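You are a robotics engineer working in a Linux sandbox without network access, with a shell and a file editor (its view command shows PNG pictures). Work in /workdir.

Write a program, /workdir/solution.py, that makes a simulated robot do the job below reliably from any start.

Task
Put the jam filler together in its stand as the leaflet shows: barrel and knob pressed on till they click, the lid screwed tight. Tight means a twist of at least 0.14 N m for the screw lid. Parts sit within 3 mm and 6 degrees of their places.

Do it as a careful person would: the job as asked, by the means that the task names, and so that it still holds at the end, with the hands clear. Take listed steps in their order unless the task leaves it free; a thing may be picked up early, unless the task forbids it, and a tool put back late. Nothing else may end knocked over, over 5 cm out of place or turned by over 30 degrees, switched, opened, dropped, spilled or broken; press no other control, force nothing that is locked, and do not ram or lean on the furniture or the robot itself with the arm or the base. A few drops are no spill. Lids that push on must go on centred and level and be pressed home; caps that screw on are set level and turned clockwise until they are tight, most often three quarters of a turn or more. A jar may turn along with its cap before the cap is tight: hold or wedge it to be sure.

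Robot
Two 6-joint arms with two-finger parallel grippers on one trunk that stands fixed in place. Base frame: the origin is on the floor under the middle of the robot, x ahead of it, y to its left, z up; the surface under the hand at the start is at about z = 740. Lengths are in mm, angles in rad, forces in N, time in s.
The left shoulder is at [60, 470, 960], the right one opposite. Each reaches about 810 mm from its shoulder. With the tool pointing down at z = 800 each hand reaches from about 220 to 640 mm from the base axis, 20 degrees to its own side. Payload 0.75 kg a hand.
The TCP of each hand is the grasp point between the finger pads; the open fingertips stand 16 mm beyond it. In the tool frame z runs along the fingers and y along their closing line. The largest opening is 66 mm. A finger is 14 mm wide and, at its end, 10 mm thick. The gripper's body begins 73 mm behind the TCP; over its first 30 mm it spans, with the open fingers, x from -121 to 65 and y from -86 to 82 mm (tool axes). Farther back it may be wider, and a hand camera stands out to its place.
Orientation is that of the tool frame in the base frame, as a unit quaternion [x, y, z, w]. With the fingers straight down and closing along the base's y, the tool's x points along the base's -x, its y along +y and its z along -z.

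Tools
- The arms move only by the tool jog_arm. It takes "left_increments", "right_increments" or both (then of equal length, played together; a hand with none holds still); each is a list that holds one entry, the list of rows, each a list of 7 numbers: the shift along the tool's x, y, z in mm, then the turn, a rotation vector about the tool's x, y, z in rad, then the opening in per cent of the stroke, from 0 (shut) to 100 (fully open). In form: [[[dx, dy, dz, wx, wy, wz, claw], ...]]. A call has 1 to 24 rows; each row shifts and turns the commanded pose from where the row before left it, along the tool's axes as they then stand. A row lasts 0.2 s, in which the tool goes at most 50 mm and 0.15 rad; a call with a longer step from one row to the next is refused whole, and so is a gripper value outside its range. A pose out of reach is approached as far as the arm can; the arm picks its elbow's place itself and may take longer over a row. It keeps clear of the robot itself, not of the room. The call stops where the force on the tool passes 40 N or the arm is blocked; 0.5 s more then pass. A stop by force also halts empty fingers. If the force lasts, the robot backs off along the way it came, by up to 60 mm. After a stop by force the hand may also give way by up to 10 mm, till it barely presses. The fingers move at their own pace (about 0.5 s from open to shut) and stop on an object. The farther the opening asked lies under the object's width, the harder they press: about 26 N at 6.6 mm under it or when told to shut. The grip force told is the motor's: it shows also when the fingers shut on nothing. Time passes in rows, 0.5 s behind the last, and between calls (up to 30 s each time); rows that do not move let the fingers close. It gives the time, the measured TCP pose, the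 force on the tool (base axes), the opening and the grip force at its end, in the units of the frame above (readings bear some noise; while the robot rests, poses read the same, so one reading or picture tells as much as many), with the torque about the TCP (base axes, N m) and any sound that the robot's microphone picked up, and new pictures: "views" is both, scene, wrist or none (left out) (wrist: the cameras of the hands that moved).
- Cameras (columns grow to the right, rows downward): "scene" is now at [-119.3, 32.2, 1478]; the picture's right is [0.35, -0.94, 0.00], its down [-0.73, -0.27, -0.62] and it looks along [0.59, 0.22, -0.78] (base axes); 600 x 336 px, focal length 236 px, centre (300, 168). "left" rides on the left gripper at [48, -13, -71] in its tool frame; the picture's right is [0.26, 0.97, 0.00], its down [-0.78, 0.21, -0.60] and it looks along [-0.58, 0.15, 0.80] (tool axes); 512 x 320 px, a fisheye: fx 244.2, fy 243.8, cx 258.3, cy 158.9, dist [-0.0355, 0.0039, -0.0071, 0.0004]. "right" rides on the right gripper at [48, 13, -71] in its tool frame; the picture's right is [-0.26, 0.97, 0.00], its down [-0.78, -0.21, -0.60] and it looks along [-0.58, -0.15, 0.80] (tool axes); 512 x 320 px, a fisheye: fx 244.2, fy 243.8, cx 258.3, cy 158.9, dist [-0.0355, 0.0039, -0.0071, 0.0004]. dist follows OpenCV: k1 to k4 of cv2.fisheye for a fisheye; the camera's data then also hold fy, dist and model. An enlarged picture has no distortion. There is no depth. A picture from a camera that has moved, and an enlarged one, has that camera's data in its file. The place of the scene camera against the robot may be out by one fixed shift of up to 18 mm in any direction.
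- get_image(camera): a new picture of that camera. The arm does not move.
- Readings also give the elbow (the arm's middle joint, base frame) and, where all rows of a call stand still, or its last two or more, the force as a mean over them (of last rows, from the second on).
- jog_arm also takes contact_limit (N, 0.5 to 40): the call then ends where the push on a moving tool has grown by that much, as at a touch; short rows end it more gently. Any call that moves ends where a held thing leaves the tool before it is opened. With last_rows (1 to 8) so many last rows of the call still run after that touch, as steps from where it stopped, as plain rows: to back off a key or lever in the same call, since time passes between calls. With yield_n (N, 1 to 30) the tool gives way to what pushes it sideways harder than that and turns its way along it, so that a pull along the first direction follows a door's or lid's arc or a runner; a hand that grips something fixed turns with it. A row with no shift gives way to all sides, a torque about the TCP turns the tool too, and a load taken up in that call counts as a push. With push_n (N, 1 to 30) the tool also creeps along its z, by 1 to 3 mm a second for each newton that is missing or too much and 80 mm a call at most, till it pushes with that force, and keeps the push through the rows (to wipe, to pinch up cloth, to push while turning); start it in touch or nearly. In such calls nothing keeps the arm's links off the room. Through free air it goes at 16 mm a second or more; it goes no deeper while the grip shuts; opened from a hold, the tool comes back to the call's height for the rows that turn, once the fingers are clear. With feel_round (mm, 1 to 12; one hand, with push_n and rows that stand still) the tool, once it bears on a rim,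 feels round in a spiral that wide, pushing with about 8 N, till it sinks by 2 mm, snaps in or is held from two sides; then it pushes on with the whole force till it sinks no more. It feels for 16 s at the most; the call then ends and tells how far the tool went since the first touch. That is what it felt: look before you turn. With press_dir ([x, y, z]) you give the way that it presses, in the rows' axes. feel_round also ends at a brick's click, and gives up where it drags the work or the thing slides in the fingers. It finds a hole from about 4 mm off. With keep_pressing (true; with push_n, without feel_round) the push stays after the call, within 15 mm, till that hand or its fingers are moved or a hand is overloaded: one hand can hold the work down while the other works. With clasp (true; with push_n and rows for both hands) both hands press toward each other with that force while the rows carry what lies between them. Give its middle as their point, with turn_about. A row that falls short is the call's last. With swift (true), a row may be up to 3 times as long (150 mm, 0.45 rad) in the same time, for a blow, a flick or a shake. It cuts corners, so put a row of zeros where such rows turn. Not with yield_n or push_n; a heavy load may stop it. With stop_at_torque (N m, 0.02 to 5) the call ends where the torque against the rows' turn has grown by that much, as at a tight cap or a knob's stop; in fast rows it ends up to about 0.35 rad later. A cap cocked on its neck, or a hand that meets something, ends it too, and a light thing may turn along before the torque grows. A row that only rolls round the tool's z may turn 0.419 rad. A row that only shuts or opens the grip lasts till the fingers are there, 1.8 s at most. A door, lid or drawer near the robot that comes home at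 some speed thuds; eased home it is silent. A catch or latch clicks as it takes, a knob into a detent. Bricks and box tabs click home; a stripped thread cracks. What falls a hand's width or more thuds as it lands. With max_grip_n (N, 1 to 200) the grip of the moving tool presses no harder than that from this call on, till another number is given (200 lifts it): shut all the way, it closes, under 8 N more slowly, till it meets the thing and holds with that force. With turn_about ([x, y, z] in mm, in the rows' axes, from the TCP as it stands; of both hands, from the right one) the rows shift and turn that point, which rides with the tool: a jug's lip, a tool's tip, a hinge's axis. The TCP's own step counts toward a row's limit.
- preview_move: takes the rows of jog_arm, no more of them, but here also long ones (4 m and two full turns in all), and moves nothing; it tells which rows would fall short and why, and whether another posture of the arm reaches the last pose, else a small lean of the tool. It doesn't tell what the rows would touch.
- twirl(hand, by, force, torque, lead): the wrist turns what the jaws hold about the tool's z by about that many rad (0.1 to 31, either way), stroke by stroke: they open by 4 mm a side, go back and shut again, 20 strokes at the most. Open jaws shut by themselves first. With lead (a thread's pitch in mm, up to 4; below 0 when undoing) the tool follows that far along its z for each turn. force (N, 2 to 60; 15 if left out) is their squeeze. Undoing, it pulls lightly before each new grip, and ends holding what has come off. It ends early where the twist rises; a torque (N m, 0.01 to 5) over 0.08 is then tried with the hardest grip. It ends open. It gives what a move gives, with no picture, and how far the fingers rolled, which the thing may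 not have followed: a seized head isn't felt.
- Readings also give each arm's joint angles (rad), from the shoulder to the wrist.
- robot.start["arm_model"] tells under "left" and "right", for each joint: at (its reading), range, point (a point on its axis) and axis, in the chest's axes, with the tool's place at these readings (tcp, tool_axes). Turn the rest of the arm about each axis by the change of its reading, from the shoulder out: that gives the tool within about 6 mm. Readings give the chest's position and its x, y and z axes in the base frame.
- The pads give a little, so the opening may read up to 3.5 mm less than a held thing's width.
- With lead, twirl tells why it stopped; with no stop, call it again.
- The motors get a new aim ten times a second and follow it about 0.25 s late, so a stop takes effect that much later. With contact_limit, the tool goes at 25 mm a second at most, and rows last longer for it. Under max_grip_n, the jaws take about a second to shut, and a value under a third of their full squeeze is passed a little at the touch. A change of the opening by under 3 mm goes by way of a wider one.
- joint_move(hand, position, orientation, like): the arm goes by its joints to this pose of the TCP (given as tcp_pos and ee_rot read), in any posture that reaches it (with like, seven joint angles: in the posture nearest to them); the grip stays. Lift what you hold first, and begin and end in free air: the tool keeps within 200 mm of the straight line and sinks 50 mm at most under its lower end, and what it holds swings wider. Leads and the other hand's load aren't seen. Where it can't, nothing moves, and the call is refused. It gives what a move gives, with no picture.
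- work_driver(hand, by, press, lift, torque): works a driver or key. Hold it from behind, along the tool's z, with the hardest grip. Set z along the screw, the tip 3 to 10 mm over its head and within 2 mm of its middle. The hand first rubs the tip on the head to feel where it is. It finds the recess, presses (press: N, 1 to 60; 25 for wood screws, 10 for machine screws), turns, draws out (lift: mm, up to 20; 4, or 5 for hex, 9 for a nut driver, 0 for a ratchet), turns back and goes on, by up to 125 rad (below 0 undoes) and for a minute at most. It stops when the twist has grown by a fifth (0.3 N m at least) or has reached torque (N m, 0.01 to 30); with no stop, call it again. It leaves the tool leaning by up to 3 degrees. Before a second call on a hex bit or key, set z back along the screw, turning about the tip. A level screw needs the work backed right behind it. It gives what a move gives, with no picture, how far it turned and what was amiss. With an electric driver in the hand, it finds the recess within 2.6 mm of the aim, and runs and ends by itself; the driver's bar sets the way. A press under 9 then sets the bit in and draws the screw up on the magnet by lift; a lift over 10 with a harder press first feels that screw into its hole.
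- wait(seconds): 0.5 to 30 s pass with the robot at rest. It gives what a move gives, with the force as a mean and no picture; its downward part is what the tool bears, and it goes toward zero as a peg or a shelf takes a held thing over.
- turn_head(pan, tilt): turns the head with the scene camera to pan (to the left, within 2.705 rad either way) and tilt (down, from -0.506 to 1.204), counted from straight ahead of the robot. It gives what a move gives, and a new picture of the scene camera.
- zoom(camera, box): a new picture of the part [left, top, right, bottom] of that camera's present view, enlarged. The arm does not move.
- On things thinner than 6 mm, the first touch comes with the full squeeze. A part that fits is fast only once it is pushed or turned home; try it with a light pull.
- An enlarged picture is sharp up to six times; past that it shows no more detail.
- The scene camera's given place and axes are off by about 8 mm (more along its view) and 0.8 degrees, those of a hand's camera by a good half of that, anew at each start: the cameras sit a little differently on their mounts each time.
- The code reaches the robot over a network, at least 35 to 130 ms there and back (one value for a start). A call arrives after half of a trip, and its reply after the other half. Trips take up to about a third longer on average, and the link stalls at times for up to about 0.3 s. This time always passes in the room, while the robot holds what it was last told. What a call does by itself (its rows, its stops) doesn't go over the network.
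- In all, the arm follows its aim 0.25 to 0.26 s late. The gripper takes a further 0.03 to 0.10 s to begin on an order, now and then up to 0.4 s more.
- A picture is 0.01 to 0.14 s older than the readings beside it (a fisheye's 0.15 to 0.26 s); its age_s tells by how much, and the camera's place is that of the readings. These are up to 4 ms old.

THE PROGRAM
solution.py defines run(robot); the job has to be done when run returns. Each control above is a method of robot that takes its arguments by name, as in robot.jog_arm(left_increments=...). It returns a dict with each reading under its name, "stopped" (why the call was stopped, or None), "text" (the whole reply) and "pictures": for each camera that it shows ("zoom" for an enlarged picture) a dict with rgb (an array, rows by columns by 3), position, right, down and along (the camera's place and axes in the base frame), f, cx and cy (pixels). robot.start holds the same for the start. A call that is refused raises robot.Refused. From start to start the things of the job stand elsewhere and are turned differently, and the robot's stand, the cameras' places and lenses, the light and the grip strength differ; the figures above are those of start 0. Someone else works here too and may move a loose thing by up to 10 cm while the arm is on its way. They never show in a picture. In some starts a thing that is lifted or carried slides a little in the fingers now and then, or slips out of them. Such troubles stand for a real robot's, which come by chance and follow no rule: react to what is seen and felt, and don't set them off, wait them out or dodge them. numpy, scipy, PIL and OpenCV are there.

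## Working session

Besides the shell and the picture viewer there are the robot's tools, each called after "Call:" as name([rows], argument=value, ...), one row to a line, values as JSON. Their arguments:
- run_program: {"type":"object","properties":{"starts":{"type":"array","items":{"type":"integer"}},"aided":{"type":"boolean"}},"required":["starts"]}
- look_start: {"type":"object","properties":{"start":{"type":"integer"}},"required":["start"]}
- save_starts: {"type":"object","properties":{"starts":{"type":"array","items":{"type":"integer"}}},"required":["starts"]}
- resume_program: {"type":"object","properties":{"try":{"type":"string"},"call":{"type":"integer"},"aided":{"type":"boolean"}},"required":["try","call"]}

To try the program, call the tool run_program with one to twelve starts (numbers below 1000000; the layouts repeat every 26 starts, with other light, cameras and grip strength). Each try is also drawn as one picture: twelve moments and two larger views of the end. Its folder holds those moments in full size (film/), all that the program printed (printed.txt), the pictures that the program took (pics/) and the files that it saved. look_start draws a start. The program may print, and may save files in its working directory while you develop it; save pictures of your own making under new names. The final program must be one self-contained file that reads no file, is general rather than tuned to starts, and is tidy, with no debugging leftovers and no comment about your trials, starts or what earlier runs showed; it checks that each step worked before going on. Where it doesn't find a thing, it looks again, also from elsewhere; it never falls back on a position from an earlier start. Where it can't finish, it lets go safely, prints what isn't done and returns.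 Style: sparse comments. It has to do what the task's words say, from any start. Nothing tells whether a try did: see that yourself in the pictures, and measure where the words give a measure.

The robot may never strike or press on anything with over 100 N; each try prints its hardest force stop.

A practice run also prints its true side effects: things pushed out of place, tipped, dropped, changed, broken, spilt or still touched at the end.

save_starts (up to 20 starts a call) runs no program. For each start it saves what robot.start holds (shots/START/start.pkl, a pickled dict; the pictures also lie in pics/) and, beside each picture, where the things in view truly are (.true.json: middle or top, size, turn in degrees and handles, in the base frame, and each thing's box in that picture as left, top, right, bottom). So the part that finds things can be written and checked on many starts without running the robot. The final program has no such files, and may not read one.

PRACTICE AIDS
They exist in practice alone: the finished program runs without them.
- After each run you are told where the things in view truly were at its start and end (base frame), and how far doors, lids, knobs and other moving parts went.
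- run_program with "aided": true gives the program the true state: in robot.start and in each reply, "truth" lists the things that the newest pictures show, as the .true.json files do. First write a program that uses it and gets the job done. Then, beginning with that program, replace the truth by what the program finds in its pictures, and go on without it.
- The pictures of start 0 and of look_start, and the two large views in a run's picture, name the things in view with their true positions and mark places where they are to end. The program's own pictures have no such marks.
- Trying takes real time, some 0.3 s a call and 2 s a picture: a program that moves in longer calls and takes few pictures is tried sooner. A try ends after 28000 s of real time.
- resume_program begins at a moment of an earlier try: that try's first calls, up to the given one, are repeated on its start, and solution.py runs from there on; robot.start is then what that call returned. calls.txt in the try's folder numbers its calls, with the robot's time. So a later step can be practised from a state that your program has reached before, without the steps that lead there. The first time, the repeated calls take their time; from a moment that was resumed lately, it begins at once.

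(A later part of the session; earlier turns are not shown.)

```bash
cd /workdir && cat src/35_things.py src/25_models.py
```

```text
# ---------------------------------------------------------------- things

def leaning(tilts, count):
    """Turns by each tilt, towards that many sides."""
    return [rot(bearing(a) * tilt) for tilt in tilts for a in np.arange(count) * 2 * np.pi / count]


class Thing:
    """Something on the counter: its shape, colour, the height of its coloured middle, and its pose if known."""

    def __init__(self, name, shape, colour=None, heart=0.0):
        self.name, self.shape, self.colour, self.heart = name, shape, colour, Z * heart
        self.pose, self.glimpse = None, None

    def attitudes(self):
        yield [rot(Z * a) for a in deg(np.arange(0, 360, 12))]


class Part(Thing):
    """A round part.

    lying: its tilt on its side. seat: its height in the stand; it first meets the rest by entry higher, and
    sits by less than proud higher before it is home. grips: (height, width), the first for fitting it, with
    the hand leaning within leans. pusher: the opening with which the fingertips bear on its top.
    """

    def __init__(self, name, shape, colour, heart, lying, seat, entry, proud, grips, leans, pusher, clicks=False):
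        super().__init__(name, shape, colour, heart)
        self.lying, self.seat, self.entry, self.proud = deg(lying), seat, entry, proud
        self.grips, self.leans, self.pusher, self.clicks = grips, deg(leans), pusher, clicks
        self.rims, self.clicked = shape.rims(), False

    def attitudes(self):
        """Sets of likely turns, the likeliest first."""
        yield [np.eye(3)]
        if self.shape.height < 30:
            yield leaning(deg([15, 30, 45]), 8) + leaning([self.lying], 16) + [rot(X * np.pi)]
        else:
            tilts = self.lying + deg(np.array([-13, 0, 11] if self.colour else [0]))
            yield leaning(tilts, 60 if self.colour else 30) + [rot(X * np.pi)]

    def righted(self, view, T, others=()):
        """Of two poses with the same outline, the right one: the barrel has a band; a collar has no top."""
        flipped = T @ pose(Z * self.shape.height, rot(X * np.pi))
        if self.shape is BARREL:
            log("  band", band(view, T, others), band(view, flipped, others), level=2)  # DBG
            return flipped if band(view, flipped, others) > band(view, T, others) + 0.02 else T
        return flipped if self.shape is COLLAR and T[2, 2] < 0 else T

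    @property
    def tilt(self):
        return angle(self.pose[:3, 2], Z)


def band(view, T, others):
    """How much creamier a barrel so posed shows above its band's edge than below it."""
    eye = apply(inv(T), view.eye)
    side = np.array([23 * bearing(a) for a in np.arctan2(eye[1], eye[0]) + deg(np.arange(-60, 61, 5))])
    points = apply(T, side + np.outer((71, 73.5, 76, 65, 63, 61), Z)[:, None])
    pixels = view.project(points)
    shown = ((pixels > 0) & (pixels < view.size - 1)).all((0, 2))
    for shape, at in others:
        shown &= ~shape.hides(apply(inv(at), points[0]), apply(inv(at), view.eye))
    if shown.sum() < 5:
        return 0.04
    warmth = view.sample(view.log, pixels)[:, shown] @ (1.03, 0.03, -0.97)
    return np.median(warmth[:3].mean(0) - warmth[3:].mean(0))


COLOURS = {
    "wood": lambda r, g, b: (r > 1.22 * b) & (r < 2.2 * b) & (g > 0.7 * r) & (g < r),
    "dark": lambda r, g, b: (np.maximum(r, b) < 0.62) & (b < 1.45 * g) & (r < 1.25 * b),
    "red": lambda r, g, b: (r > 2 * g) & (r > 2 * b) & (r > 0.4),
    "yellow": lambda r, g, b: (g > 2.4 * b) & (g > 0.6 * r) & (r > 0.5),
    "blue": lambda r, g, b: (b > 1.8 * r) & (b > 1.3 * g) & (g > 1.25 * r),
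    "white": lambda r, g, b: np.minimum(np.minimum(r, g), b) > 1.17,
}


class Counter:
    """What is known of the counter, and how to find things on it in a picture."""

    def __init__(self):
        self.leaflet = Thing("leaflet", LEAFLET)
        self.board = Thing("board", BOARD, "wood", 9)
        self.stand = Thing("stand", STAND, "dark", 12)
        self.nozzle = Part("nozzle", NOZZLE, None, 55, 70, 23, 22, 9, [(69, 52)], (15, 45), 26)
        self.barrel = Part("barrel", BARREL, None, 40, 90, 95, 10, 8.5, [(62, 46), (40, 46), (18, 46)], (5, 25), 31, True)
        self.piston = Part("piston", PISTON, "blue", 8, 99, 105, 70, 6, [(86, 9.8), (55, 9.8), (32, 9.8)], (5, 25), 0)
        self.lid = Part("lid", LID, "white", 14, 90, 163, 41, 10.5, [(11, 54), (15, 54)], (5, 35), 30)
        self.collar = Part("collar", COLLAR, "yellow", 7, 90, 185, 33, 8, [(9.5, 28), (12.5, 28)], (5, 35), 17)
        self.knob = Part("knob", KNOB, "red", 18, 63, 207, 11, 8.5, [(18, 38), (7, 24)], (15, 35), 8, True)
        self.parts = [self.nozzle, self.barrel, self.piston, self.lid, self.collar, self.knob]
        self.built = []
        self.edge = None

    def placed(self, without=()):
        return [t for t in [self.leaflet, self.board, self.stand] + self.parts
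                if t.pose is not None and t not in without]

    def bodies(self, without=()):
        return [(t.shape, t.pose) for t in self.placed(without)]

    def clearance(self, balls, without=()):
        """The least gap from balls (x, y, z, radius along the last axis) to any thing but the board's plank."""
        points = balls[..., :3]
        bodies = self.bodies([self.board, *without]) + [(CUP, self.board.pose @ CUP_PLACE), (PLATFORM, pose())]
        return (np.min([shape.gap(apply(inv(T), points)) for shape, T in bodies], 0) - balls[..., 3]).min(-1)

    def seat(self, part):
        """Where the part belongs."""
        return pose(apply(self.stand.pose, Z * part.seat))

    @property
    def top(self):
        return max([85] + [part.seat + part.shape.height for part in self.built])

    def assembly(self, with_stand=True):
        """What is built so far as one shape, in the stand's frame."""
        return Group([(STAND, pose())] * with_stand + [(p.shape, pose(Z * p.seat)) for p in self.built], Z * (self.top - 35))

    def is_mounted(self, part):
        """Whether the part sits on the assembly, though perhaps not yet home."""
        if part.pose is None:
            return False
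        off = apply(inv(self.seat(part)) @ part.pose, part.shape.centre) - part.shape.centre
        return norm(off[:2]) < 7 and -6 < off[2] < 13 and part.tilt < deg(12)

    def set_stand(self, T):
        """Takes the stand, and what is in it, to be there and level."""
        self.stand.pose = pose((*apply(T, Z * (self.top - 35))[:2], TABLE), rot(Z * np.arctan2(T[1, 0], T[0, 0])))
        for part in self.built:
            part.pose = self.seat(part)

    def inland(self, points):
        """How far these points are from the counter's front edge."""
        return points[..., 0] - np.polyval(self.edge, points[..., 1])

    def ground(self, points, margin=0.0):
        """The height of the counter, the board or the stand's foot under these points."""
        height = np.full(points.shape[:-1], TABLE)
        for thing, middle, half, rise in ((self.board, (0, 0), (95, 130), 9), (self.stand, (0, 12.3), (60, 67.5), 12.4)):
            if thing.pose is not None:
                local = abs(apply(inv(thing.pose), points)[..., :2] - middle)
                height[(local < np.add(half, margin)).all(-1)] = TABLE + rise
        return height

    def hover(self, thing, T):
        """How high the thing would be over what bears it."""
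        if not isinstance(thing, Part):
            return T[2, 3] - TABLE
        points = apply(T, thing.rims)
        heights = points[:, 2] - self.ground(points) + 1000 * (self.inland(points) < 0)
        return heights.min() % 1000 if heights.min() > 500 else heights.min()

    def grounded(self, thing, T, eye):
        """The pose moved along the line of sight till it rests."""
        ray = unit(apply(T, thing.shape.centre) - eye)
        for _ in range(2):
            T = shifted(T, ray * self.hover(thing, T) / -ray[2])
        return T

    def is_free(self, thing, T):
        """Whether the thing could be there, given the others."""
        centre = apply(T, thing.heart)
        before_leaflet = self.leaflet.pose is None or not (
            (p := apply(inv(self.leaflet.pose), centre))[0] > 0 and abs(p[1]) < 260)
        centre[2] = max(centre[2], TABLE + 16)
        clear = all(t.shape.gap(apply(inv(t.pose), centre)) > 2 for t in self.placed([thing]))
        return clear and before_leaflet and self.inland(centre) > -25


class Overview:
    """A picture of the counter, with its colours measured against the counter's own."""

    CELL = 2.0
    CORNER = np.array([190.0, -430.0])
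    GRID = np.stack(np.meshgrid(np.arange(190, 800, CELL), np.arange(-430, 620, CELL), indexing="ij"), -1)

    def __init__(self, view, counter, screens=()):
        self.view, self.counter, self.screens = view, counter, list(screens)
        middle = np.s_[80:220, 40:460]
        colours = self.plan(view.rgb, TABLE)[middle]
        bare = (colours.sum(2) > 0) & (counter.ground(np.insert(self.GRID[middle], 2, TABLE, -1), 10) == TABLE)
        self.colours = view.rgb / (np.median(colours[bare], 0) if bare.any() else view.rgb.mean((0, 1)))

    def plan(self, image, height):
        """The image as seen from above, if all it shows lay at that height."""
        return self.view.sample(image, self.view.project(np.insert(self.GRID, 2, height, -1)))

    def front_edge(self):
        grey = cv2.blur(self.plan(self.colours, TABLE).max(2), (9, 1))
        drop = np.minimum(grey[2:] - grey[:-2], 0.25)
        beyond = cv2.blur(np.minimum(grey, 1), (1, 15), anchor=(0, 14))[:-2]
        columns = np.arange(80, 480, 4)
        score = (drop * (beyond < 0.75))[:, columns]
        y = self.GRID[0, columns, 1]
        lines = [(slope, x) for slope in np.arange(-0.15, 0.15, 0.005) for x in range(225, 400, 2)]
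        rows = np.array([(slope * y + x - self.CORNER[0]) / self.CELL - 0.5 for slope, x in lines]).astype(int)
        return lines[score[rows.clip(0), np.arange(len(y))].mean(1).argmax()]

    def unexplained(self):
        """Where, seen from above, edges crowd that belong to nothing known."""
        xx, _, yy = cv2.split(self.view.slopes(1.0)[0])
        edges = np.float32(xx + yy > FAINT ** 2)
        for shape, T in self.counter.bodies([self.counter.board]):
            pixels = self.view.outline(shape, T, 5.0, margin=1000)[1]
            if len(pixels) > 2:
                cv2.fillConvexPoly(edges, cv2.convexHull(np.int32(pixels)), 0)
        plan = self.plan(edges, TABLE + 25) * (self.counter.inland(self.GRID) > 0)
        return np.uint8(cv2.blur(plan, (19, 19)) > 0.12)

    def busy_places(self, thing):
        """A grid of places, each with a search radius, near which there is something unexplained."""
        grid = np.insert(self.GRID[10:270:45, 35::45].reshape(-1, 2), 2, TABLE + 4 + min(thing.heart[2], 25), -1)
        busy = cv2.dilate(self.unexplained(), np.ones((55, 55), np.uint8))[10:270:45, 35::45].ravel()
        return [(p, 62) for p in grid[busy > 0] if self.counter.inland(p) > -45]

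    def coloured_places(self, thing):
        """Places, each with a search radius, where the thing's colour shows."""
        height = TABLE + 4 + min(thing.heart[2], 25)
        mask = COLOURS[thing.colour](*cv2.split(self.plan(self.colours, height)))
        mask = np.uint8(mask & (self.counter.inland(self.GRID) > (0 if thing.colour == "dark" else -20)))
        large = not isinstance(thing, Part)
        mask = cv2.morphologyEx(mask, cv2.MORPH_OPEN, np.ones((13, 13) if large else (2, 2)))
        if thing.colour == "wood":
            mask = cv2.morphologyEx(mask, cv2.MORPH_CLOSE, np.ones((41, 41)))
        _, _, stats, centres = cv2.connectedComponentsWithStats(mask)
        blobs = [(np.append(self.CORNER + c[::-1] * self.CELL, height), s[4]) for s, c in zip(stats[1:], centres[1:])]
        blobs = [b for b in blobs if b[1] > (600 if large else 12) and self.counter.is_free(thing, pose(b[0] - thing.heart))]
        return [(p, 45 if large else 18) for p, _ in sorted(blobs, key=lambda b: -b[1])[:4]]

    def find_leaflet(self):
        guesses = [pose((x, y, TABLE), rot(Z * a)) for x in (620, 680) for y in (-40, 40, 120)
                   for a in deg(np.arange(-12, 13, 3))]
        return self.best(self.counter.leaflet, [(T, 55) for T in guesses], 4, anywhere=True)

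    def best(self, thing, guesses, keep, anywhere=False):
        """Sweeps round each guess, fits the most promising and gives the best pose with its quality."""
        view, counter, shape = self.view, self.counter, thing.shape
        large = not isinstance(thing, Part)
        peaks = []
        for T, radius in guesses:
            centre = apply(T, shape.centre)
            scale, pixel = view.scale(centre), view.project(centre)
            if (abs(pixel - view.size / 2) > view.size / 2 + radius * scale).any():
                continue
            score, shifts = view.sweep(shape, T, radius * scale, max(2, round(scale * (2.5 if large else 1.2))))
            for value, shift in summits(score, shifts, 2):
                ray = view.ray(pixel + shift)
                peaks.append((value, shifted(T, view.eye + ray * (centre[2] - view.eye[2]) / ray[2] - centre)))
        others = self.screens + ([] if large else counter.bodies([thing, counter.leaflet]))
        found = []
        for _, T in sorted(peaks, key=lambda peak: -peak[0]):
            if anywhere or counter.is_free(thing, T):
                slack = (15, 0.02) if large else (10, 0.02 if T[2, 2] > 0.99 else 0.15)
                for spread in (4, 1.5) if large else (1.5,):
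                    T, quality = view.fit(shape, T, others, spread, slack)
                shown = len(view.outline(shape, T, 3.0, others)[0]) / max(1, len(view.outline(shape, T, 3.0, margin=1000)[0]))
                found.append((T, quality * min(1, shown / 0.6)))
                if len(found) == keep:
                    break
        return max(found, key=lambda f: f[1], default=(None, 0.0))

    def find_at(self, thing, places, enough):
        best = (None, 0.0)
        for rank, attitudes in enumerate(thing.attitudes()):
            guesses = [(self.counter.grounded(thing, pose(p - R @ thing.heart, R), self.view.eye), radius)
                       for p, radius in places for R in attitudes]
            T, quality = self.best(thing, guesses, 6 + 6 * rank)
            if quality > best[1] + 0.03 * rank:
                best = (T, quality)
            if best[1] > enough:
                break
        return best

    def find(self, thing):
        """The thing's pose on the counter and how well it matches: by its colour, else by its outline alone."""
        if thing.colour is None:
            return self.find_at(thing, self.busy_places(thing), 0.62)
        best = self.find_at(thing, self.coloured_places(thing), 0.85)
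        if best[1] < 0.55 and thing.colour in ("wood", "dark", "white"):
            other = self.find_at(thing, self.busy_places(thing), 0.7)
            best = other if other[1] > max(best[1] + 0.1, 0.5) else best
        return best

    def find_perched(self, part):
        """The part's pose somewhere on top of the assembly, and how well it matches."""
        seat, others = self.counter.seat(part), self.screens + self.counter.bodies([part])
        T, quality = self.view.find(part.shape, shifted(seat, 3 * Z), 6, others, slack=(2, 0.03))
        if quality > 0.55:
            return shifted(seat, 2 * Z), quality
        rises = np.linspace(part.entry / 2, max(part.entry, self.counter.top - part.seat), 3)
        guesses = [(shifted(turned(seat, R, apply(seat, part.heart)), Z * rise), 16)
                   for rise in rises for R in [np.eye(3)] + leaning(deg([12, 26]), 8)]
        T, quality = self.best(part, guesses, 6, anywhere=True)
        return T, quality - 0.1


NOZZLE = Lathe([(0, 0, 0), (2.5, 0, 0), (3.5, 1, 0), (3.5, 29.6, 0), (21, 49.8, 1), (21, 62, 0), (26, 62, 1),
                (26, 72, 1), (19.7, 72, 0), (19.7, 80, 1), (17.6, 82, 0), (17.1, 82, 1), (17.1, 56, 0), (0, 56, 0)])
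BARREL = Lathe([(20, 1.5, 0), (21.5, 0, 0), (23, 0, 1), (23, 80, 1), (21, 80, 0), (20, 79, 1)],
               bands=[(23, 67.9)], lines=[(23.1, 22.3 + 12 * i) for i in range(4)])
PISTON = Lathe([(0, 0, 0), (17.5, 0, 1), (19.4, 2, 0), (19.4, 13.7, 1), (4.9, 13.7, 0), (4.9, 101.5, 0),
                (4, 102.4, 0), (3.4, 102.4, 0), (3.4, 111, 0), (2.3, 113, 0), (0, 113, 0)])
LID = Lathe([(23.5, 0, 1), (27, 0, 1), (27, 17, 1), (11, 17, 0), (11, 22, 1), (5.6, 22, 1), (5.6, 14, 1),
             (23.5, 14, 0)])
COLLAR = Lathe([(5.6, 1.2, 1), (6.9, 0, 1), (14, 0, 1), (14, 12, 1), (6.9, 12, 1), (5.6, 10.8, 1)])
KNOB = Lathe([(3.7, 0, 1), (12, 0, 1), (12, 14.2, 0), (18.5, 14.2, 0), (19, 14.7, 0), (19, 20.1, 0), (18.1, 22.2, 0),
              (15.9, 23, 0), (0, 23, 0), (0, 12, 0), (3.7, 12, 0)])
RING = Lathe([(22, 0, 1), (29, 0, 1), (29, 14, 1), (22.8, 14, 1), (22, 13, 0)])
POST = Lathe([(0, 0, 0), (7, 0, 0), (7, 72, 0), (6, 73, 1), (0, 73, 0)])
STAND = Group([(RING, pose((0, 0, 71))), (POST, pose((0, 60.2, 12))),
               (Slab((120, 135, 10.4), 3), pose((0, 12.3, 7.2))), (Slab((11.8, 30, 10.6), 1.5), pose((0, 42, 77.7)))],
              (0, 10, 42))

CUP = Lathe([(0, 0, 0), (25, 0, 1), (25, 66, 1), (22, 66, 1), (22, 3, 0), (0, 3, 0)])
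CUP_PLACE = pose((45, 85, 9))
BOARD = Group([(Slab((190, 260, 9), 1, 8), pose((0, 0, 4.5))), (Slab((189.4, 259.4, 0.2), 0.1, 9), pose(8.7 * Z)),
               (CUP, CUP_PLACE)], (0, 0, 9))
LEAFLET = Group([(Slab((3, 420, 297), 1), pose(R=rot(Y * deg(28.5))) @ pose((1.5, 0, 150)))], (0, 0, 0))
PLATFORM = Group([(Slab((400, 1400, 400), 26), pose((-4, 0, 656)))]
                 + [(Slab((270, 270, 500), 134), pose((60, y, 830))) for y in (-470, 470)], (0, 0, 830))


def fingertips(opening):
    return Group([(Taper((-1.85, 8.45, s * opening / 2, s * (opening / 2 + 1.35), 16),
                         (-10.7, 14, s * (opening / 2 + 2.25), s * (opening / 2 + 13.4), -12)), pose())
                  for s in (1, -1)], (0, 0, 5))


def fingers(opening):
    """Both fingers down to their roots, a little oversize: what they may hide from the hand's camera."""
    ends = [((-2.7, 9.5, -0.5, 2, 16.5), (-24, 24, 3, 32, -52)), ((-22, 33, 1, 32, -46), (-22, 35, 1, 32, -68))]
    return Group([(Taper(*[(x0, x1, s * (opening / 2 + y0), s * (opening / 2 + y1), z) for x0, x1, y0, y1, z in e]),
                   pose()) for e in ends for s in (1, -1)], (0, 0, -25))


def hand_balls(opening):
    """The gripper as balls (x, y, z, radius) in the tool's frame; the fingers come first."""
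    finger = [(3, 4, 10, 6), (2, 6, 0, 8), (1, 8, -12, 11), (0, 12, -28, 16), (0, 17, -48, 22)]
    return np.array([(x, s * (opening / 2 + y), z, r) for x, y, z, r in finger for s in (1, -1)]
                    + [(0, y, -90, 28) for y in (-66, -33, 0, 33, 66)] + [(46, y, -88, 28) for y in (-14, 14)]
                    + [(x, 0, -104, 34) for x in (-38, -68, -98)] + [(0, 0, z, 42) for z in (-130, -165, -200)])
```

```bash
cd /workdir && cat src/50_arm.py src/70_workplace.py
```

```text
# ---------------------------------------------------------------- one arm

WIDEST = 66.0
STIFFNESS = np.array([150e3, 230e3, 230e3, 100e3, 150e3, 50e3])


class Stopped(Trouble):
    """The robot ended a move by itself."""


class Arm:
    """Moves one arm by its readings, allowing for the slack of its joints and for their zero offsets."""

    def __init__(self, robot, side):
        self.robot, self.side = robot, side
        start = robot.start
        self.shoulder = np.add(start["chest position"], start["arm_model"][side]["point"][1])
        self.signs = np.array([-1, 1, 1, -1, 1, -1]) if side == "left" else np.ones(6)
        self.offsets, self.bias, self.way = np.zeros((3, 6))
        self.claw, self.heard = 100.0, ""
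        self.read(start)
        self.command = self.q.copy()

    def read(self, reply):
        q = np.array(reply[f"{self.side}_joint angles"])[[0, 1, 3, 4, 5, 6]] * self.signs
        rounding = reply[f"{self.side}_tcp_pos"] - self.tool(q)[:3, 3]
        self.q = q + np.linalg.pinv(jacobian(self.shoulder, q)[:3]) @ rounding
        self.force = np.array(reply[f"{self.side}_contact_force"])
        self.torque = np.array(reply[f"{self.side}_wrist_torque"])
        self.opening = reply[f"{self.side}_opening"]
        self.heard += str(reply.get("heard", ""))
        self.reply = reply  # DBG
        if reply.get("heard"): log("HEARD", reply["heard"])  # DBG

    def tool(self, q):
        return chain(self.shoulder, q)[-1]

    @property
    def hand(self):
        return self.tool(self.q + self.offsets)

    def joints(self, T):
        return inverse(self.shoulder, T) - self.offsets

    def is_near(self, thing):
        return norm((self.hand - thing.pose)[:2, 3]) < 130

    def lag(self, q, way):
        """Reading minus command, for joints that last turned that way."""
        out = norm((chain(self.shoulder, q)[4][:3, 3] - self.shoulder)[:2])
        rising = np.array([-2.3, 0.045 * out - 15, -2, -2.5, -1, -2])
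        falling = np.array([2.7, 0.1 * out - 2, 10, 1, 5, 3])
        return (rising * (1 + way) + falling * (1 - way)) / 2000

    def check(self, reply):
        self.read(reply)
        if reply["stopped"]:
            self.command, (self.bias, self.way) = self.q - self.lag(self.q, 0), np.zeros((2, 6))
            raise Stopped(f"the {self.side} arm was stopped ({reply['stopped']})")

    def go(self, q):
        """Goes by the joints, which also ties the command to a known pose again."""
        self.way, self.bias = np.sign(q - self.q), np.zeros(6)
        goal = q - self.lag(q, self.way)
        for command in np.linspace(self.command, goal, int(abs(goal - self.command).max() / 1.7) + 2)[1:]:
            T = self.tool(command)
            try:
                reply = self.robot.joint_move(hand=self.side, position=T[:3, 3].tolist(),
                                              orientation=Rotation.from_matrix(T[:3, :3]).as_quat().tolist(),
                                              like=np.insert(command * self.signs, 2, 0).tolist())
            except self.robot.Refused:
                log("NOTE refused", self.command, command)  # DBG
                self.jog([command])
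            else:
                self.command = command
                self.check(reply)

    def jog(self, commands):
        """Runs through these joint commands."""
        rows = []
        for command in commands:
            for parts in range(1, 60):
                poses = [self.tool(q) for q in np.linspace(self.command, command, parts + 1)]
                steps = [np.r_[T[:3, 3], rotvec(T)] for T in (inv(A) @ B for A, B in zip(poses, poses[1:]))]
                if abs(command - self.command).max() < parts and all(norm(s[:3]) < 48 and norm(s[3:]) < 0.148 for s in steps):
                    break
            rows += [[*step.tolist(), self.claw] for step in steps]
            self.command = command
        for i in range(0, len(rows), 24):
            self.check(self.robot.jog_arm(**{f"{self.side}_increments": [rows[i:i + 24]]}))

    def grip(self, opening):
        self.claw = float(min(100, opening / WIDEST * 100))
        self.jog([self.command])

    def follow(self, path):
        """Passes through these joint readings."""
        at, commands = self.q, []
        for q in path:
            self.way = np.where(abs(q - at) > 0.001, np.sign(q - at), 0.6 * self.way)
            commands.append(q - self.lag(q, self.way) - self.bias)
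            at = q
        self.before, self.wanted = self.q, at
        self.jog(commands)

    def learn(self):
        """Takes note of how far the joints fell short of a move in free air."""
        moved = abs(self.q - self.before) > 0.001
        self.bias += np.where(moved, 0.7, 0.5) * (abs(self.way) == 1) * (self.q - self.wanted)
        self.bias = self.bias.clip(-0.03, 0.03)

    def line(self, goal, stride=20):
        start = self.hand
        step = inv(start) @ goal
        count = int(max(norm(step[:3, 3]) / stride, norm(rotvec(step)) / 0.1)) + 1
        path = np.array([self.joints(blend(start, goal, (i + 1) / count)) for i in range(count)])
        if abs(np.diff(np.vstack([self.q, path]), axis=0)).max() > 0.6 or margin(path).min() < -0.12:
            raise Trouble(f"the {self.side} arm cannot follow a straight way")
        self.follow(path)
        self.learn()

    def settle(self, goal, point=(0, 0, 0), within=0.6, tries=8):
        """Brings this point of the hand to where the goal has it; the last bit by the wrist, which has least slack."""
        for _ in range(tries):
            hand = self.hand
            miss, turn = apply(goal, point) - apply(hand, point), rotvec(goal @ inv(hand))
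            log("  settle", miss, np.degrees(turn), level=2)  # DBG
            if abs(miss[2]) > 1.2 + within or norm(miss[:2]) > 2.5 + within or norm(turn) > deg(1.3):
                path = [self.joints(goal)]
            elif norm(miss[:2]) > within:
                J = jacobian(self.shoulder, self.q + self.offsets)
                J[:3] += np.cross(J[3:].T, hand[:3, :3] @ point).T
                weights = np.array([1, 1, 0.3, 30, 30, 30])
                A = np.vstack([J * weights[:, None], np.diag([400, 400, 400, 20, 20, 20])])
                move = np.linalg.lstsq(A, np.r_[np.r_[miss, turn] * weights, np.zeros(6)], rcond=None)[0]
                path = [self.q + move]
            else:
                break
            self.follow(path)
            self.learn()
        if norm(apply(goal, point) - apply(self.hand, point)) > 6:
            raise Trouble(f"the {self.side} hand does not get to its place")

    def lower(self, goal, beyond, way=-Z):
        """Goes along the way towards the goal in short steps till it touches. Gives how far short it ends."""
        def short():
            return (goal[:3, 3] - self.hand[:3, 3]) @ way

        aim = short()
        while aim > -beyond:
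            before = short()
            aim -= 2 if aim < 12 else 3.5
            self.follow([self.joints(shifted(goal, -way * aim))])
            log(f"  lower {aim:.1f} {short():.1f}", (self.hand - goal)[:2, 3], self.force, self.reply.get("heard", ""), level=2)  # DBG
            if self.force[2] > (4.5 if before - short() < 0.8 else 7.5):
                break
            self.learn()
        log(f"  lowered to {short():.1f}", (self.hand - goal)[:2, 3], self.force)  # DBG
        return short()

    def press(self, goal, force):
        """Bears down with about that force, the hand staying over the goal."""
        hand = self.hand
        q = self.joints(pose((*goal[:2, 3], hand[2, 3]), goal[:3, :3]))
        give = -jacobian(self.shoulder, q + self.offsets)[2] * force / STIFFNESS
        self.way = np.sign(q + give - self.q)
        self.jog([q + give - self.lag(q, self.way) - self.bias])
        log(f"  press {force} {(self.hand - goal)[2, 3]:.1f}", (self.hand - goal)[:2, 3], self.force, f"{self.q[5]:.2f} {self.torque[2]:.2f}", self.reply.get("heard", ""))  # DBG


class Hand(Arm):
    """An arm with its camera, and the part that it holds."""

    def __init__(self, robot, side):
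        super().__init__(robot, side)
        self.fisheye = {k: v for k, v in robot.start["pictures"][side].items() if k != "rgb"}
        self.lens = inv(self.hand) @ camera_pose(self.fisheye)
        self.mount, self.gauged = pose(), 0.0
        self.part, self.held, self.grasp, self.mishaps = None, None, None, 0
        self.sightings = []

    def pixels(self, points, hand):
        """Where the points show in the fisheye picture with the hand at that pose."""
        x, y, z = np.moveaxis(apply(inv(hand @ self.mount @ self.lens), points), -1, 0)
        c, out = self.fisheye, np.hypot(x, y) + 1e-9
        a = np.arctan2(out, z).clip(0, 1.4)
        a *= np.polyval([*c["dist"][::-1], 1], a * a) / out
        return np.stack([c["cx"] + c["f"] * a * x, c["cy"] + c["fy"] * a * y], -1)

    def look(self, points):
        """An enlarged picture that takes in these points as far as it can."""
        pixels = self.pixels(np.vstack(points), self.hand).clip(0, (512, 320))
        half = int(np.clip(np.ptp(pixels, axis=0).max() / 2 + 4, 50, 160))
        corner = np.clip((pixels.min(0) + pixels.max(0)) / 2 - half, 0, np.array([512, 320]) - 2 * half).astype(int)
        self.read(self.robot.wait(seconds=0.5))
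        picture = self.robot.zoom(camera=self.side, box=[*corner.tolist(), *(corner + 2 * half).tolist()])["pictures"]["zoom"]
        return View(picture, self.hand @ self.mount @ inv(self.tool(self.q)) @ camera_pose(picture))

    def screens(self, hand=None, with_part=True):
        """What the hand brings into its own pictures."""
        hand = self.hand if hand is None else hand
        carried = [(self.part.shape, hand @ self.held)] if self.part and with_part else []
        return [(fingers(self.opening), hand)] + carried

    def gauge(self):
        """Finds the fingertips in the picture, and so how the camera sits on the hand."""
        self.grip(30)
        shape = fingertips(self.opening)
        view = self.look([cloud(apply(self.hand, (3, 0, 3)), 30)])
        view = View(dict(view.picture, rgb=np.maximum(view.rgb, 0.55 * np.percentile(view.rgb, 75))), view.camera)
        T, quality = view.find(shape, self.hand, 9, slack=(8, 0.002))
        log("gauge", self.side, f"{quality:.2f}", (inv(self.mount) @ inv(self.hand) @ T)[:3, 3]); shot(view, [(shape, T)], f"gauge {quality:.2f}")  # DBG
        if quality > max(self.gauged, 0.5):
            self.mount, self.gauged = inv(T) @ self.hand @ self.mount, quality
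        self.grip(WIDEST)

    @property
    def width(self):
        return self.part.grips[self.grasp[0]][1]

    @property
    def has_lost(self):
        return self.part is not None and not -6 < self.opening - self.width < 4

    def feel_load(self):
        if self.has_lost:
            raise Trouble(f"the {self.part.name} is not properly between the fingers")

    def balls(self, hands, opening):
        """Gripper and forearm as balls, for one or many poses of the hand."""
        local = hand_balls(opening)
        points = np.einsum("...ij,bj->...bi", hands[..., :3, :3], local[:, :3]) + hands[..., None, :3, 3]
        yaw, lean, bend = np.moveaxis(inverse(self.shoulder, hands)[..., :3], -1, 0)
        slope = lean + bend
        forearm = np.stack([np.cos(yaw) * np.sin(slope), np.sin(yaw) * np.sin(slope), np.cos(slope)], -1)
        points = np.concatenate([points, points[..., -1:, :] - forearm[..., None, :] * np.arange(50, 301, 50)[:, None]], -2)
        radii = np.broadcast_to(np.r_[local[:, 3], [42] * 6][:, None], points.shape[:-1] + (1,))
        return np.concatenate([points, radii], -1)


# ---------------------------------------------------------------- moving about and looking

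class Workplace:
    """Both arms, the head camera and what they know of the counter."""

    def __init__(self, robot):
        self.robot = robot
        self.arms = [Hand(robot, "right"), Hand(robot, "left")]
        self.counter = Counter()
        self.planner = Planner(self.counter, self.arms)
        self.head = pose()
        self.scene, self.in_work = None, None

    def berth(self, arm):
        """Where the hand waits, out of the head's view of the counter; with a load, over the counter."""
        side = np.sign(arm.shoulder[1])
        if arm.part:
            return pose((450, 170 * side, 1045), tool_axes(-0.65 * side, 0.4))
        return pose((290, 540 * side, 1080), tool_axes(0.3 * side, 0))

    def move(self, arm, goal):
        for q in self.planner.route(arm, goal):
            arm.go(q)
            arm.feel_load()

    def travel(self, arm, goal):
        for other in self.arms:
            if other is not arm:
                self.park(other)
        self.move(arm, goal)

    def is_parked(self, arm):
        return norm((arm.hand - self.berth(arm))[:3, 3]) < 60

    def park(self, arm):
        if self.is_parked(arm):
            return
        if self.counter.stand.pose is None:
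            arm.go(arm.joints(self.berth(arm)))
        else:
            self.move(arm, self.berth(arm))

    def turn_head(self, pan):
        self.scene = View(self.robot.turn_head(pan=pan, tilt=0.88)["pictures"]["scene"])

    def head_view(self, points, columns=1, rows=1):
        """The head's picture of these points, pieced together from enlarged tiles."""
        pixels = self.scene.project(apply(inv(self.head), points))
        grid, tile = np.array([columns, rows]), np.array([25, 14])
        tile *= int(np.clip(np.ceil((np.ptp(pixels, axis=0) / (grid * tile)).max()), 4, 24 // columns))
        corner = np.clip((pixels.min(0) + pixels.max(0) - grid * tile) / 2, 0, self.scene.size - grid * tile).astype(int)
        tiles = [[self.robot.zoom(camera="scene", box=np.r_[corner + tile * (i, j), corner + tile * (i + 1, j + 1)].tolist())
                  ["pictures"]["zoom"] for i in range(columns)] for j in range(rows)]
        rgb = np.vstack([np.hstack([t["rgb"] for t in row]) for row in tiles])
        return View(dict(tiles[0][0], rgb=rgb), self.head @ camera_pose(tiles[0][0]))

    def map_counter(self):
        """Finds the counter's edge, the leaflet, the board and the stand. Gives the picture in which it did."""
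        counter = self.counter
        known = [part.pose for part in counter.parts]
        for pan in (0.05, 0.3, -0.2):
            self.turn_head(pan)
            view = self.head_view([(x, y, z) for x, z in ((230, TABLE), (720, 850)) for y in (-380, 570)], 3, 2)
            overview = Overview(view, counter)
            if counter.edge is None:
                counter.edge = overview.front_edge()
                counter.leaflet.pose = overview.find_leaflet()[0]
            for part in counter.parts:
                part.pose = None
            found = []
            for thing in (counter.board, counter.stand):
                T, quality = overview.find(thing)
                log("survey", thing.name, f"{quality:.2f}", None if T is None else T[:3, 3])  # DBG
                if quality > 0.33:
                    found.append(thing)
                    thing.pose = counter.grounded(thing, T, view.eye)
                    thing.glimpse = apply(inv(self.head), [view.eye, apply(T, thing.shape.centre)])
            if len(found) == 2:
                counter.set_stand(counter.stand.pose)
                return overview
        for part, T in zip(counter.parts, known):
            part.pose = T
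        raise Trouble("the stand or the board is not to be seen")

    def locate(self, part, overview):
        """Looks for the part in that picture: on the counter and, if it is being fitted, on the assembly."""
        T, quality = overview.find(part)
        if quality > 0.45:
            part.pose = self.counter.grounded(part, part.righted(overview.view, T), overview.view.eye)
        if part is self.in_work and quality < 0.7:
            T, match = overview.find_perched(part)
            log("  on the stand?", f"{match:.2f}")  # DBG
            if match > max(quality, 0.5):
                part.pose = T
        log("survey", part.name, f"{quality:.2f}", None if part.pose is None else (apply(part.pose, part.shape.centre), round(np.degrees(part.tilt))))  # DBG

    def survey(self):
        """Finds all loose things anew with the head camera."""
        counter = self.counter
        for arm in sorted(self.arms, key=lambda arm: arm.part is not None):
            self.park(arm)
        overview = self.map_counter()
        for part in (counter.knob, counter.collar, counter.piston, counter.lid, counter.nozzle, counter.barrel):
            if part not in counter.built and all(arm.part is not part for arm in self.arms):
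                self.locate(part, overview)
        shot(overview.view, counter.bodies(), "survey")  # DBG

    def seek(self, part):
        """Looks over the counter with the hands' cameras, beginning behind the stand."""
        behind = self.counter.stand.pose[:3, 3] + (70, -40, 0)
        spots = [np.array([x, y, TABLE]) for x in (350, 560) for y in (-330, -90, 150, 390)]
        for spot in [behind] + sorted(spots, key=lambda spot: norm(spot - behind)):
            for arm in sorted(self.arms, key=lambda arm: norm(arm.shoulder - spot)):
                if (T := next(self.vantages(arm, spot, 380), None)) is not None:
                    arm.grip(WIDEST)
                    self.travel(arm, T)
                    view = arm.look([cloud(spot, 260)])
                    log("SEEK", part.name, arm.side, spot)  # DBG
                    self.locate(part, Overview(view, self.counter, arm.screens()))
                    shot(view, self.counter.bodies(), "seek", arm.screens())  # DBG
                    if part.pose is not None:
                        return
                    break
        raise Trouble(f"the {part.name} is not to be seen")

    def vantages(self, arm, centre, distance):
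        """Hand poses, turned in different ways, whose camera sees this point from that distance."""
        heading = np.arctan2(*(centre - arm.shoulder)[1::-1])
        camera = arm.lens[:3, 3] + distance * np.array([-0.34, 0, 0.94])
        for turn, pitch, roll in deg([(0, 12, 0), (30, 28, -45), (-30, 28, 45), (0, 38, 0), (0, 20, 70), (0, 20, -70), (0, 25, 0)]):
            R = tool_axes(heading + turn, pitch) @ rot(Z * roll)
            T = pose(centre - R @ camera, R)
            if margin(arm.joints(T)) > 0.05 and self.planner.room(arm, T, WIDEST) > 45:
                yield T

    def calibrate(self, arm, thing, distance):
        """Finds the arm's joint offsets by looking at a thing that lies level."""
        for _ in range(3):
            arm.sightings = []
            for T in list(self.vantages(arm, apply(thing.pose, thing.shape.centre), distance))[:5]:
                self.travel(arm, T)
                if arm.gauged < 0.88:
                    arm.gauge()
                known = len(arm.sightings) > 0
                view = arm.look([cloud(apply(thing.pose, thing.shape.centre), 0.8 * thing.shape.reach + (10 if known else 35))])
                seen, quality = view.search(thing.shape, thing.pose, 30 if known else 60, deg(3 if known else 6),
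                                            arm.screens() + self.counter.bodies([thing, self.counter.board, self.counter.leaflet]) * known)
                log("calibrate", arm.side, f"{quality:.2f}", (seen - thing.pose)[:3, 3], np.degrees(rotvec(seen @ inv(thing.pose))))  # DBG
                shot(view, [(thing.shape, seen)], f"calibrate {quality:.2f}", arm.screens(), (thing.pose, arm.q, arm.offsets, arm.mount))  # DBG
                if quality > 0.5:
                    arm.sightings.append((thing, arm.q, inv(arm.hand @ arm.mount) @ seen))
                    self.adjust()
                    if len(arm.sightings) == 3:
                        return
                elif not known:
                    break
            self.survey()
        raise Trouble(f"the {arm.side} hand's camera cannot make out the {thing.name}")

    def adjust(self):
        """Fits the joint offsets and the head camera's pose to all sightings of stand and board."""
        counter = self.counter
        marks = [counter.stand, counter.board]
        eye = counter.stand.glimpse[0]

        def unpack(x):
            poses = {t: pose((*p[:2], TABLE), rot(Z * p[2])) for t, p in zip(marks, x[18:].reshape(2, 3))}
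            return x[:12].reshape(2, 6), shifted(turned(pose(), rot(x[15:18]), eye), x[12:15]), poses

        def misfit(x):
            offsets, head, poses = unpack(x)
            out = [(offsets / deg([1, 1, 1, 3, 3, 3])).ravel(), x[12:15] / 12, x[15:18] / deg(0.6), (x - start)[20::3] / deg(1.5)]
            for thing in marks:
                origin, point = apply(head, thing.glimpse)
                out.append(np.cross(apply(poses[thing], thing.shape.centre) - point, unit(point - origin)) / 3)
            for arm, offset in zip(self.arms, offsets):
                for thing, q, within in arm.sightings:
                    error = inv(poses[thing]) @ arm.tool(q + offset) @ arm.mount @ within
                    out += [(apply(error, thing.shape.centre) - thing.shape.centre) / 2, rotvec(error) / deg(0.4)]
            return np.concatenate(out)

        start = np.r_[np.zeros(18), np.ravel([(*t.pose[:2, 3], np.arctan2(t.pose[1, 0], t.pose[0, 0])) for t in marks])]
        result = least_squares(misfit, start, x_scale="jac", loss="soft_l1", f_scale=2)
        offsets, head, poses = unpack(result.x)
        for arm, offset in zip(self.arms, offsets):
            arm.offsets = offset
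        change, self.head = head @ inv(self.head), head
        for thing in counter.placed():
            thing.pose = poses[thing] if thing in marks else counter.grounded(thing, change @ thing.pose, apply(head, eye))
        log("adjust", np.degrees(offsets).ravel(), result.x[12:15], np.degrees(result.x[15:18]), f"cost {result.cost:.1f}")  # DBG
```

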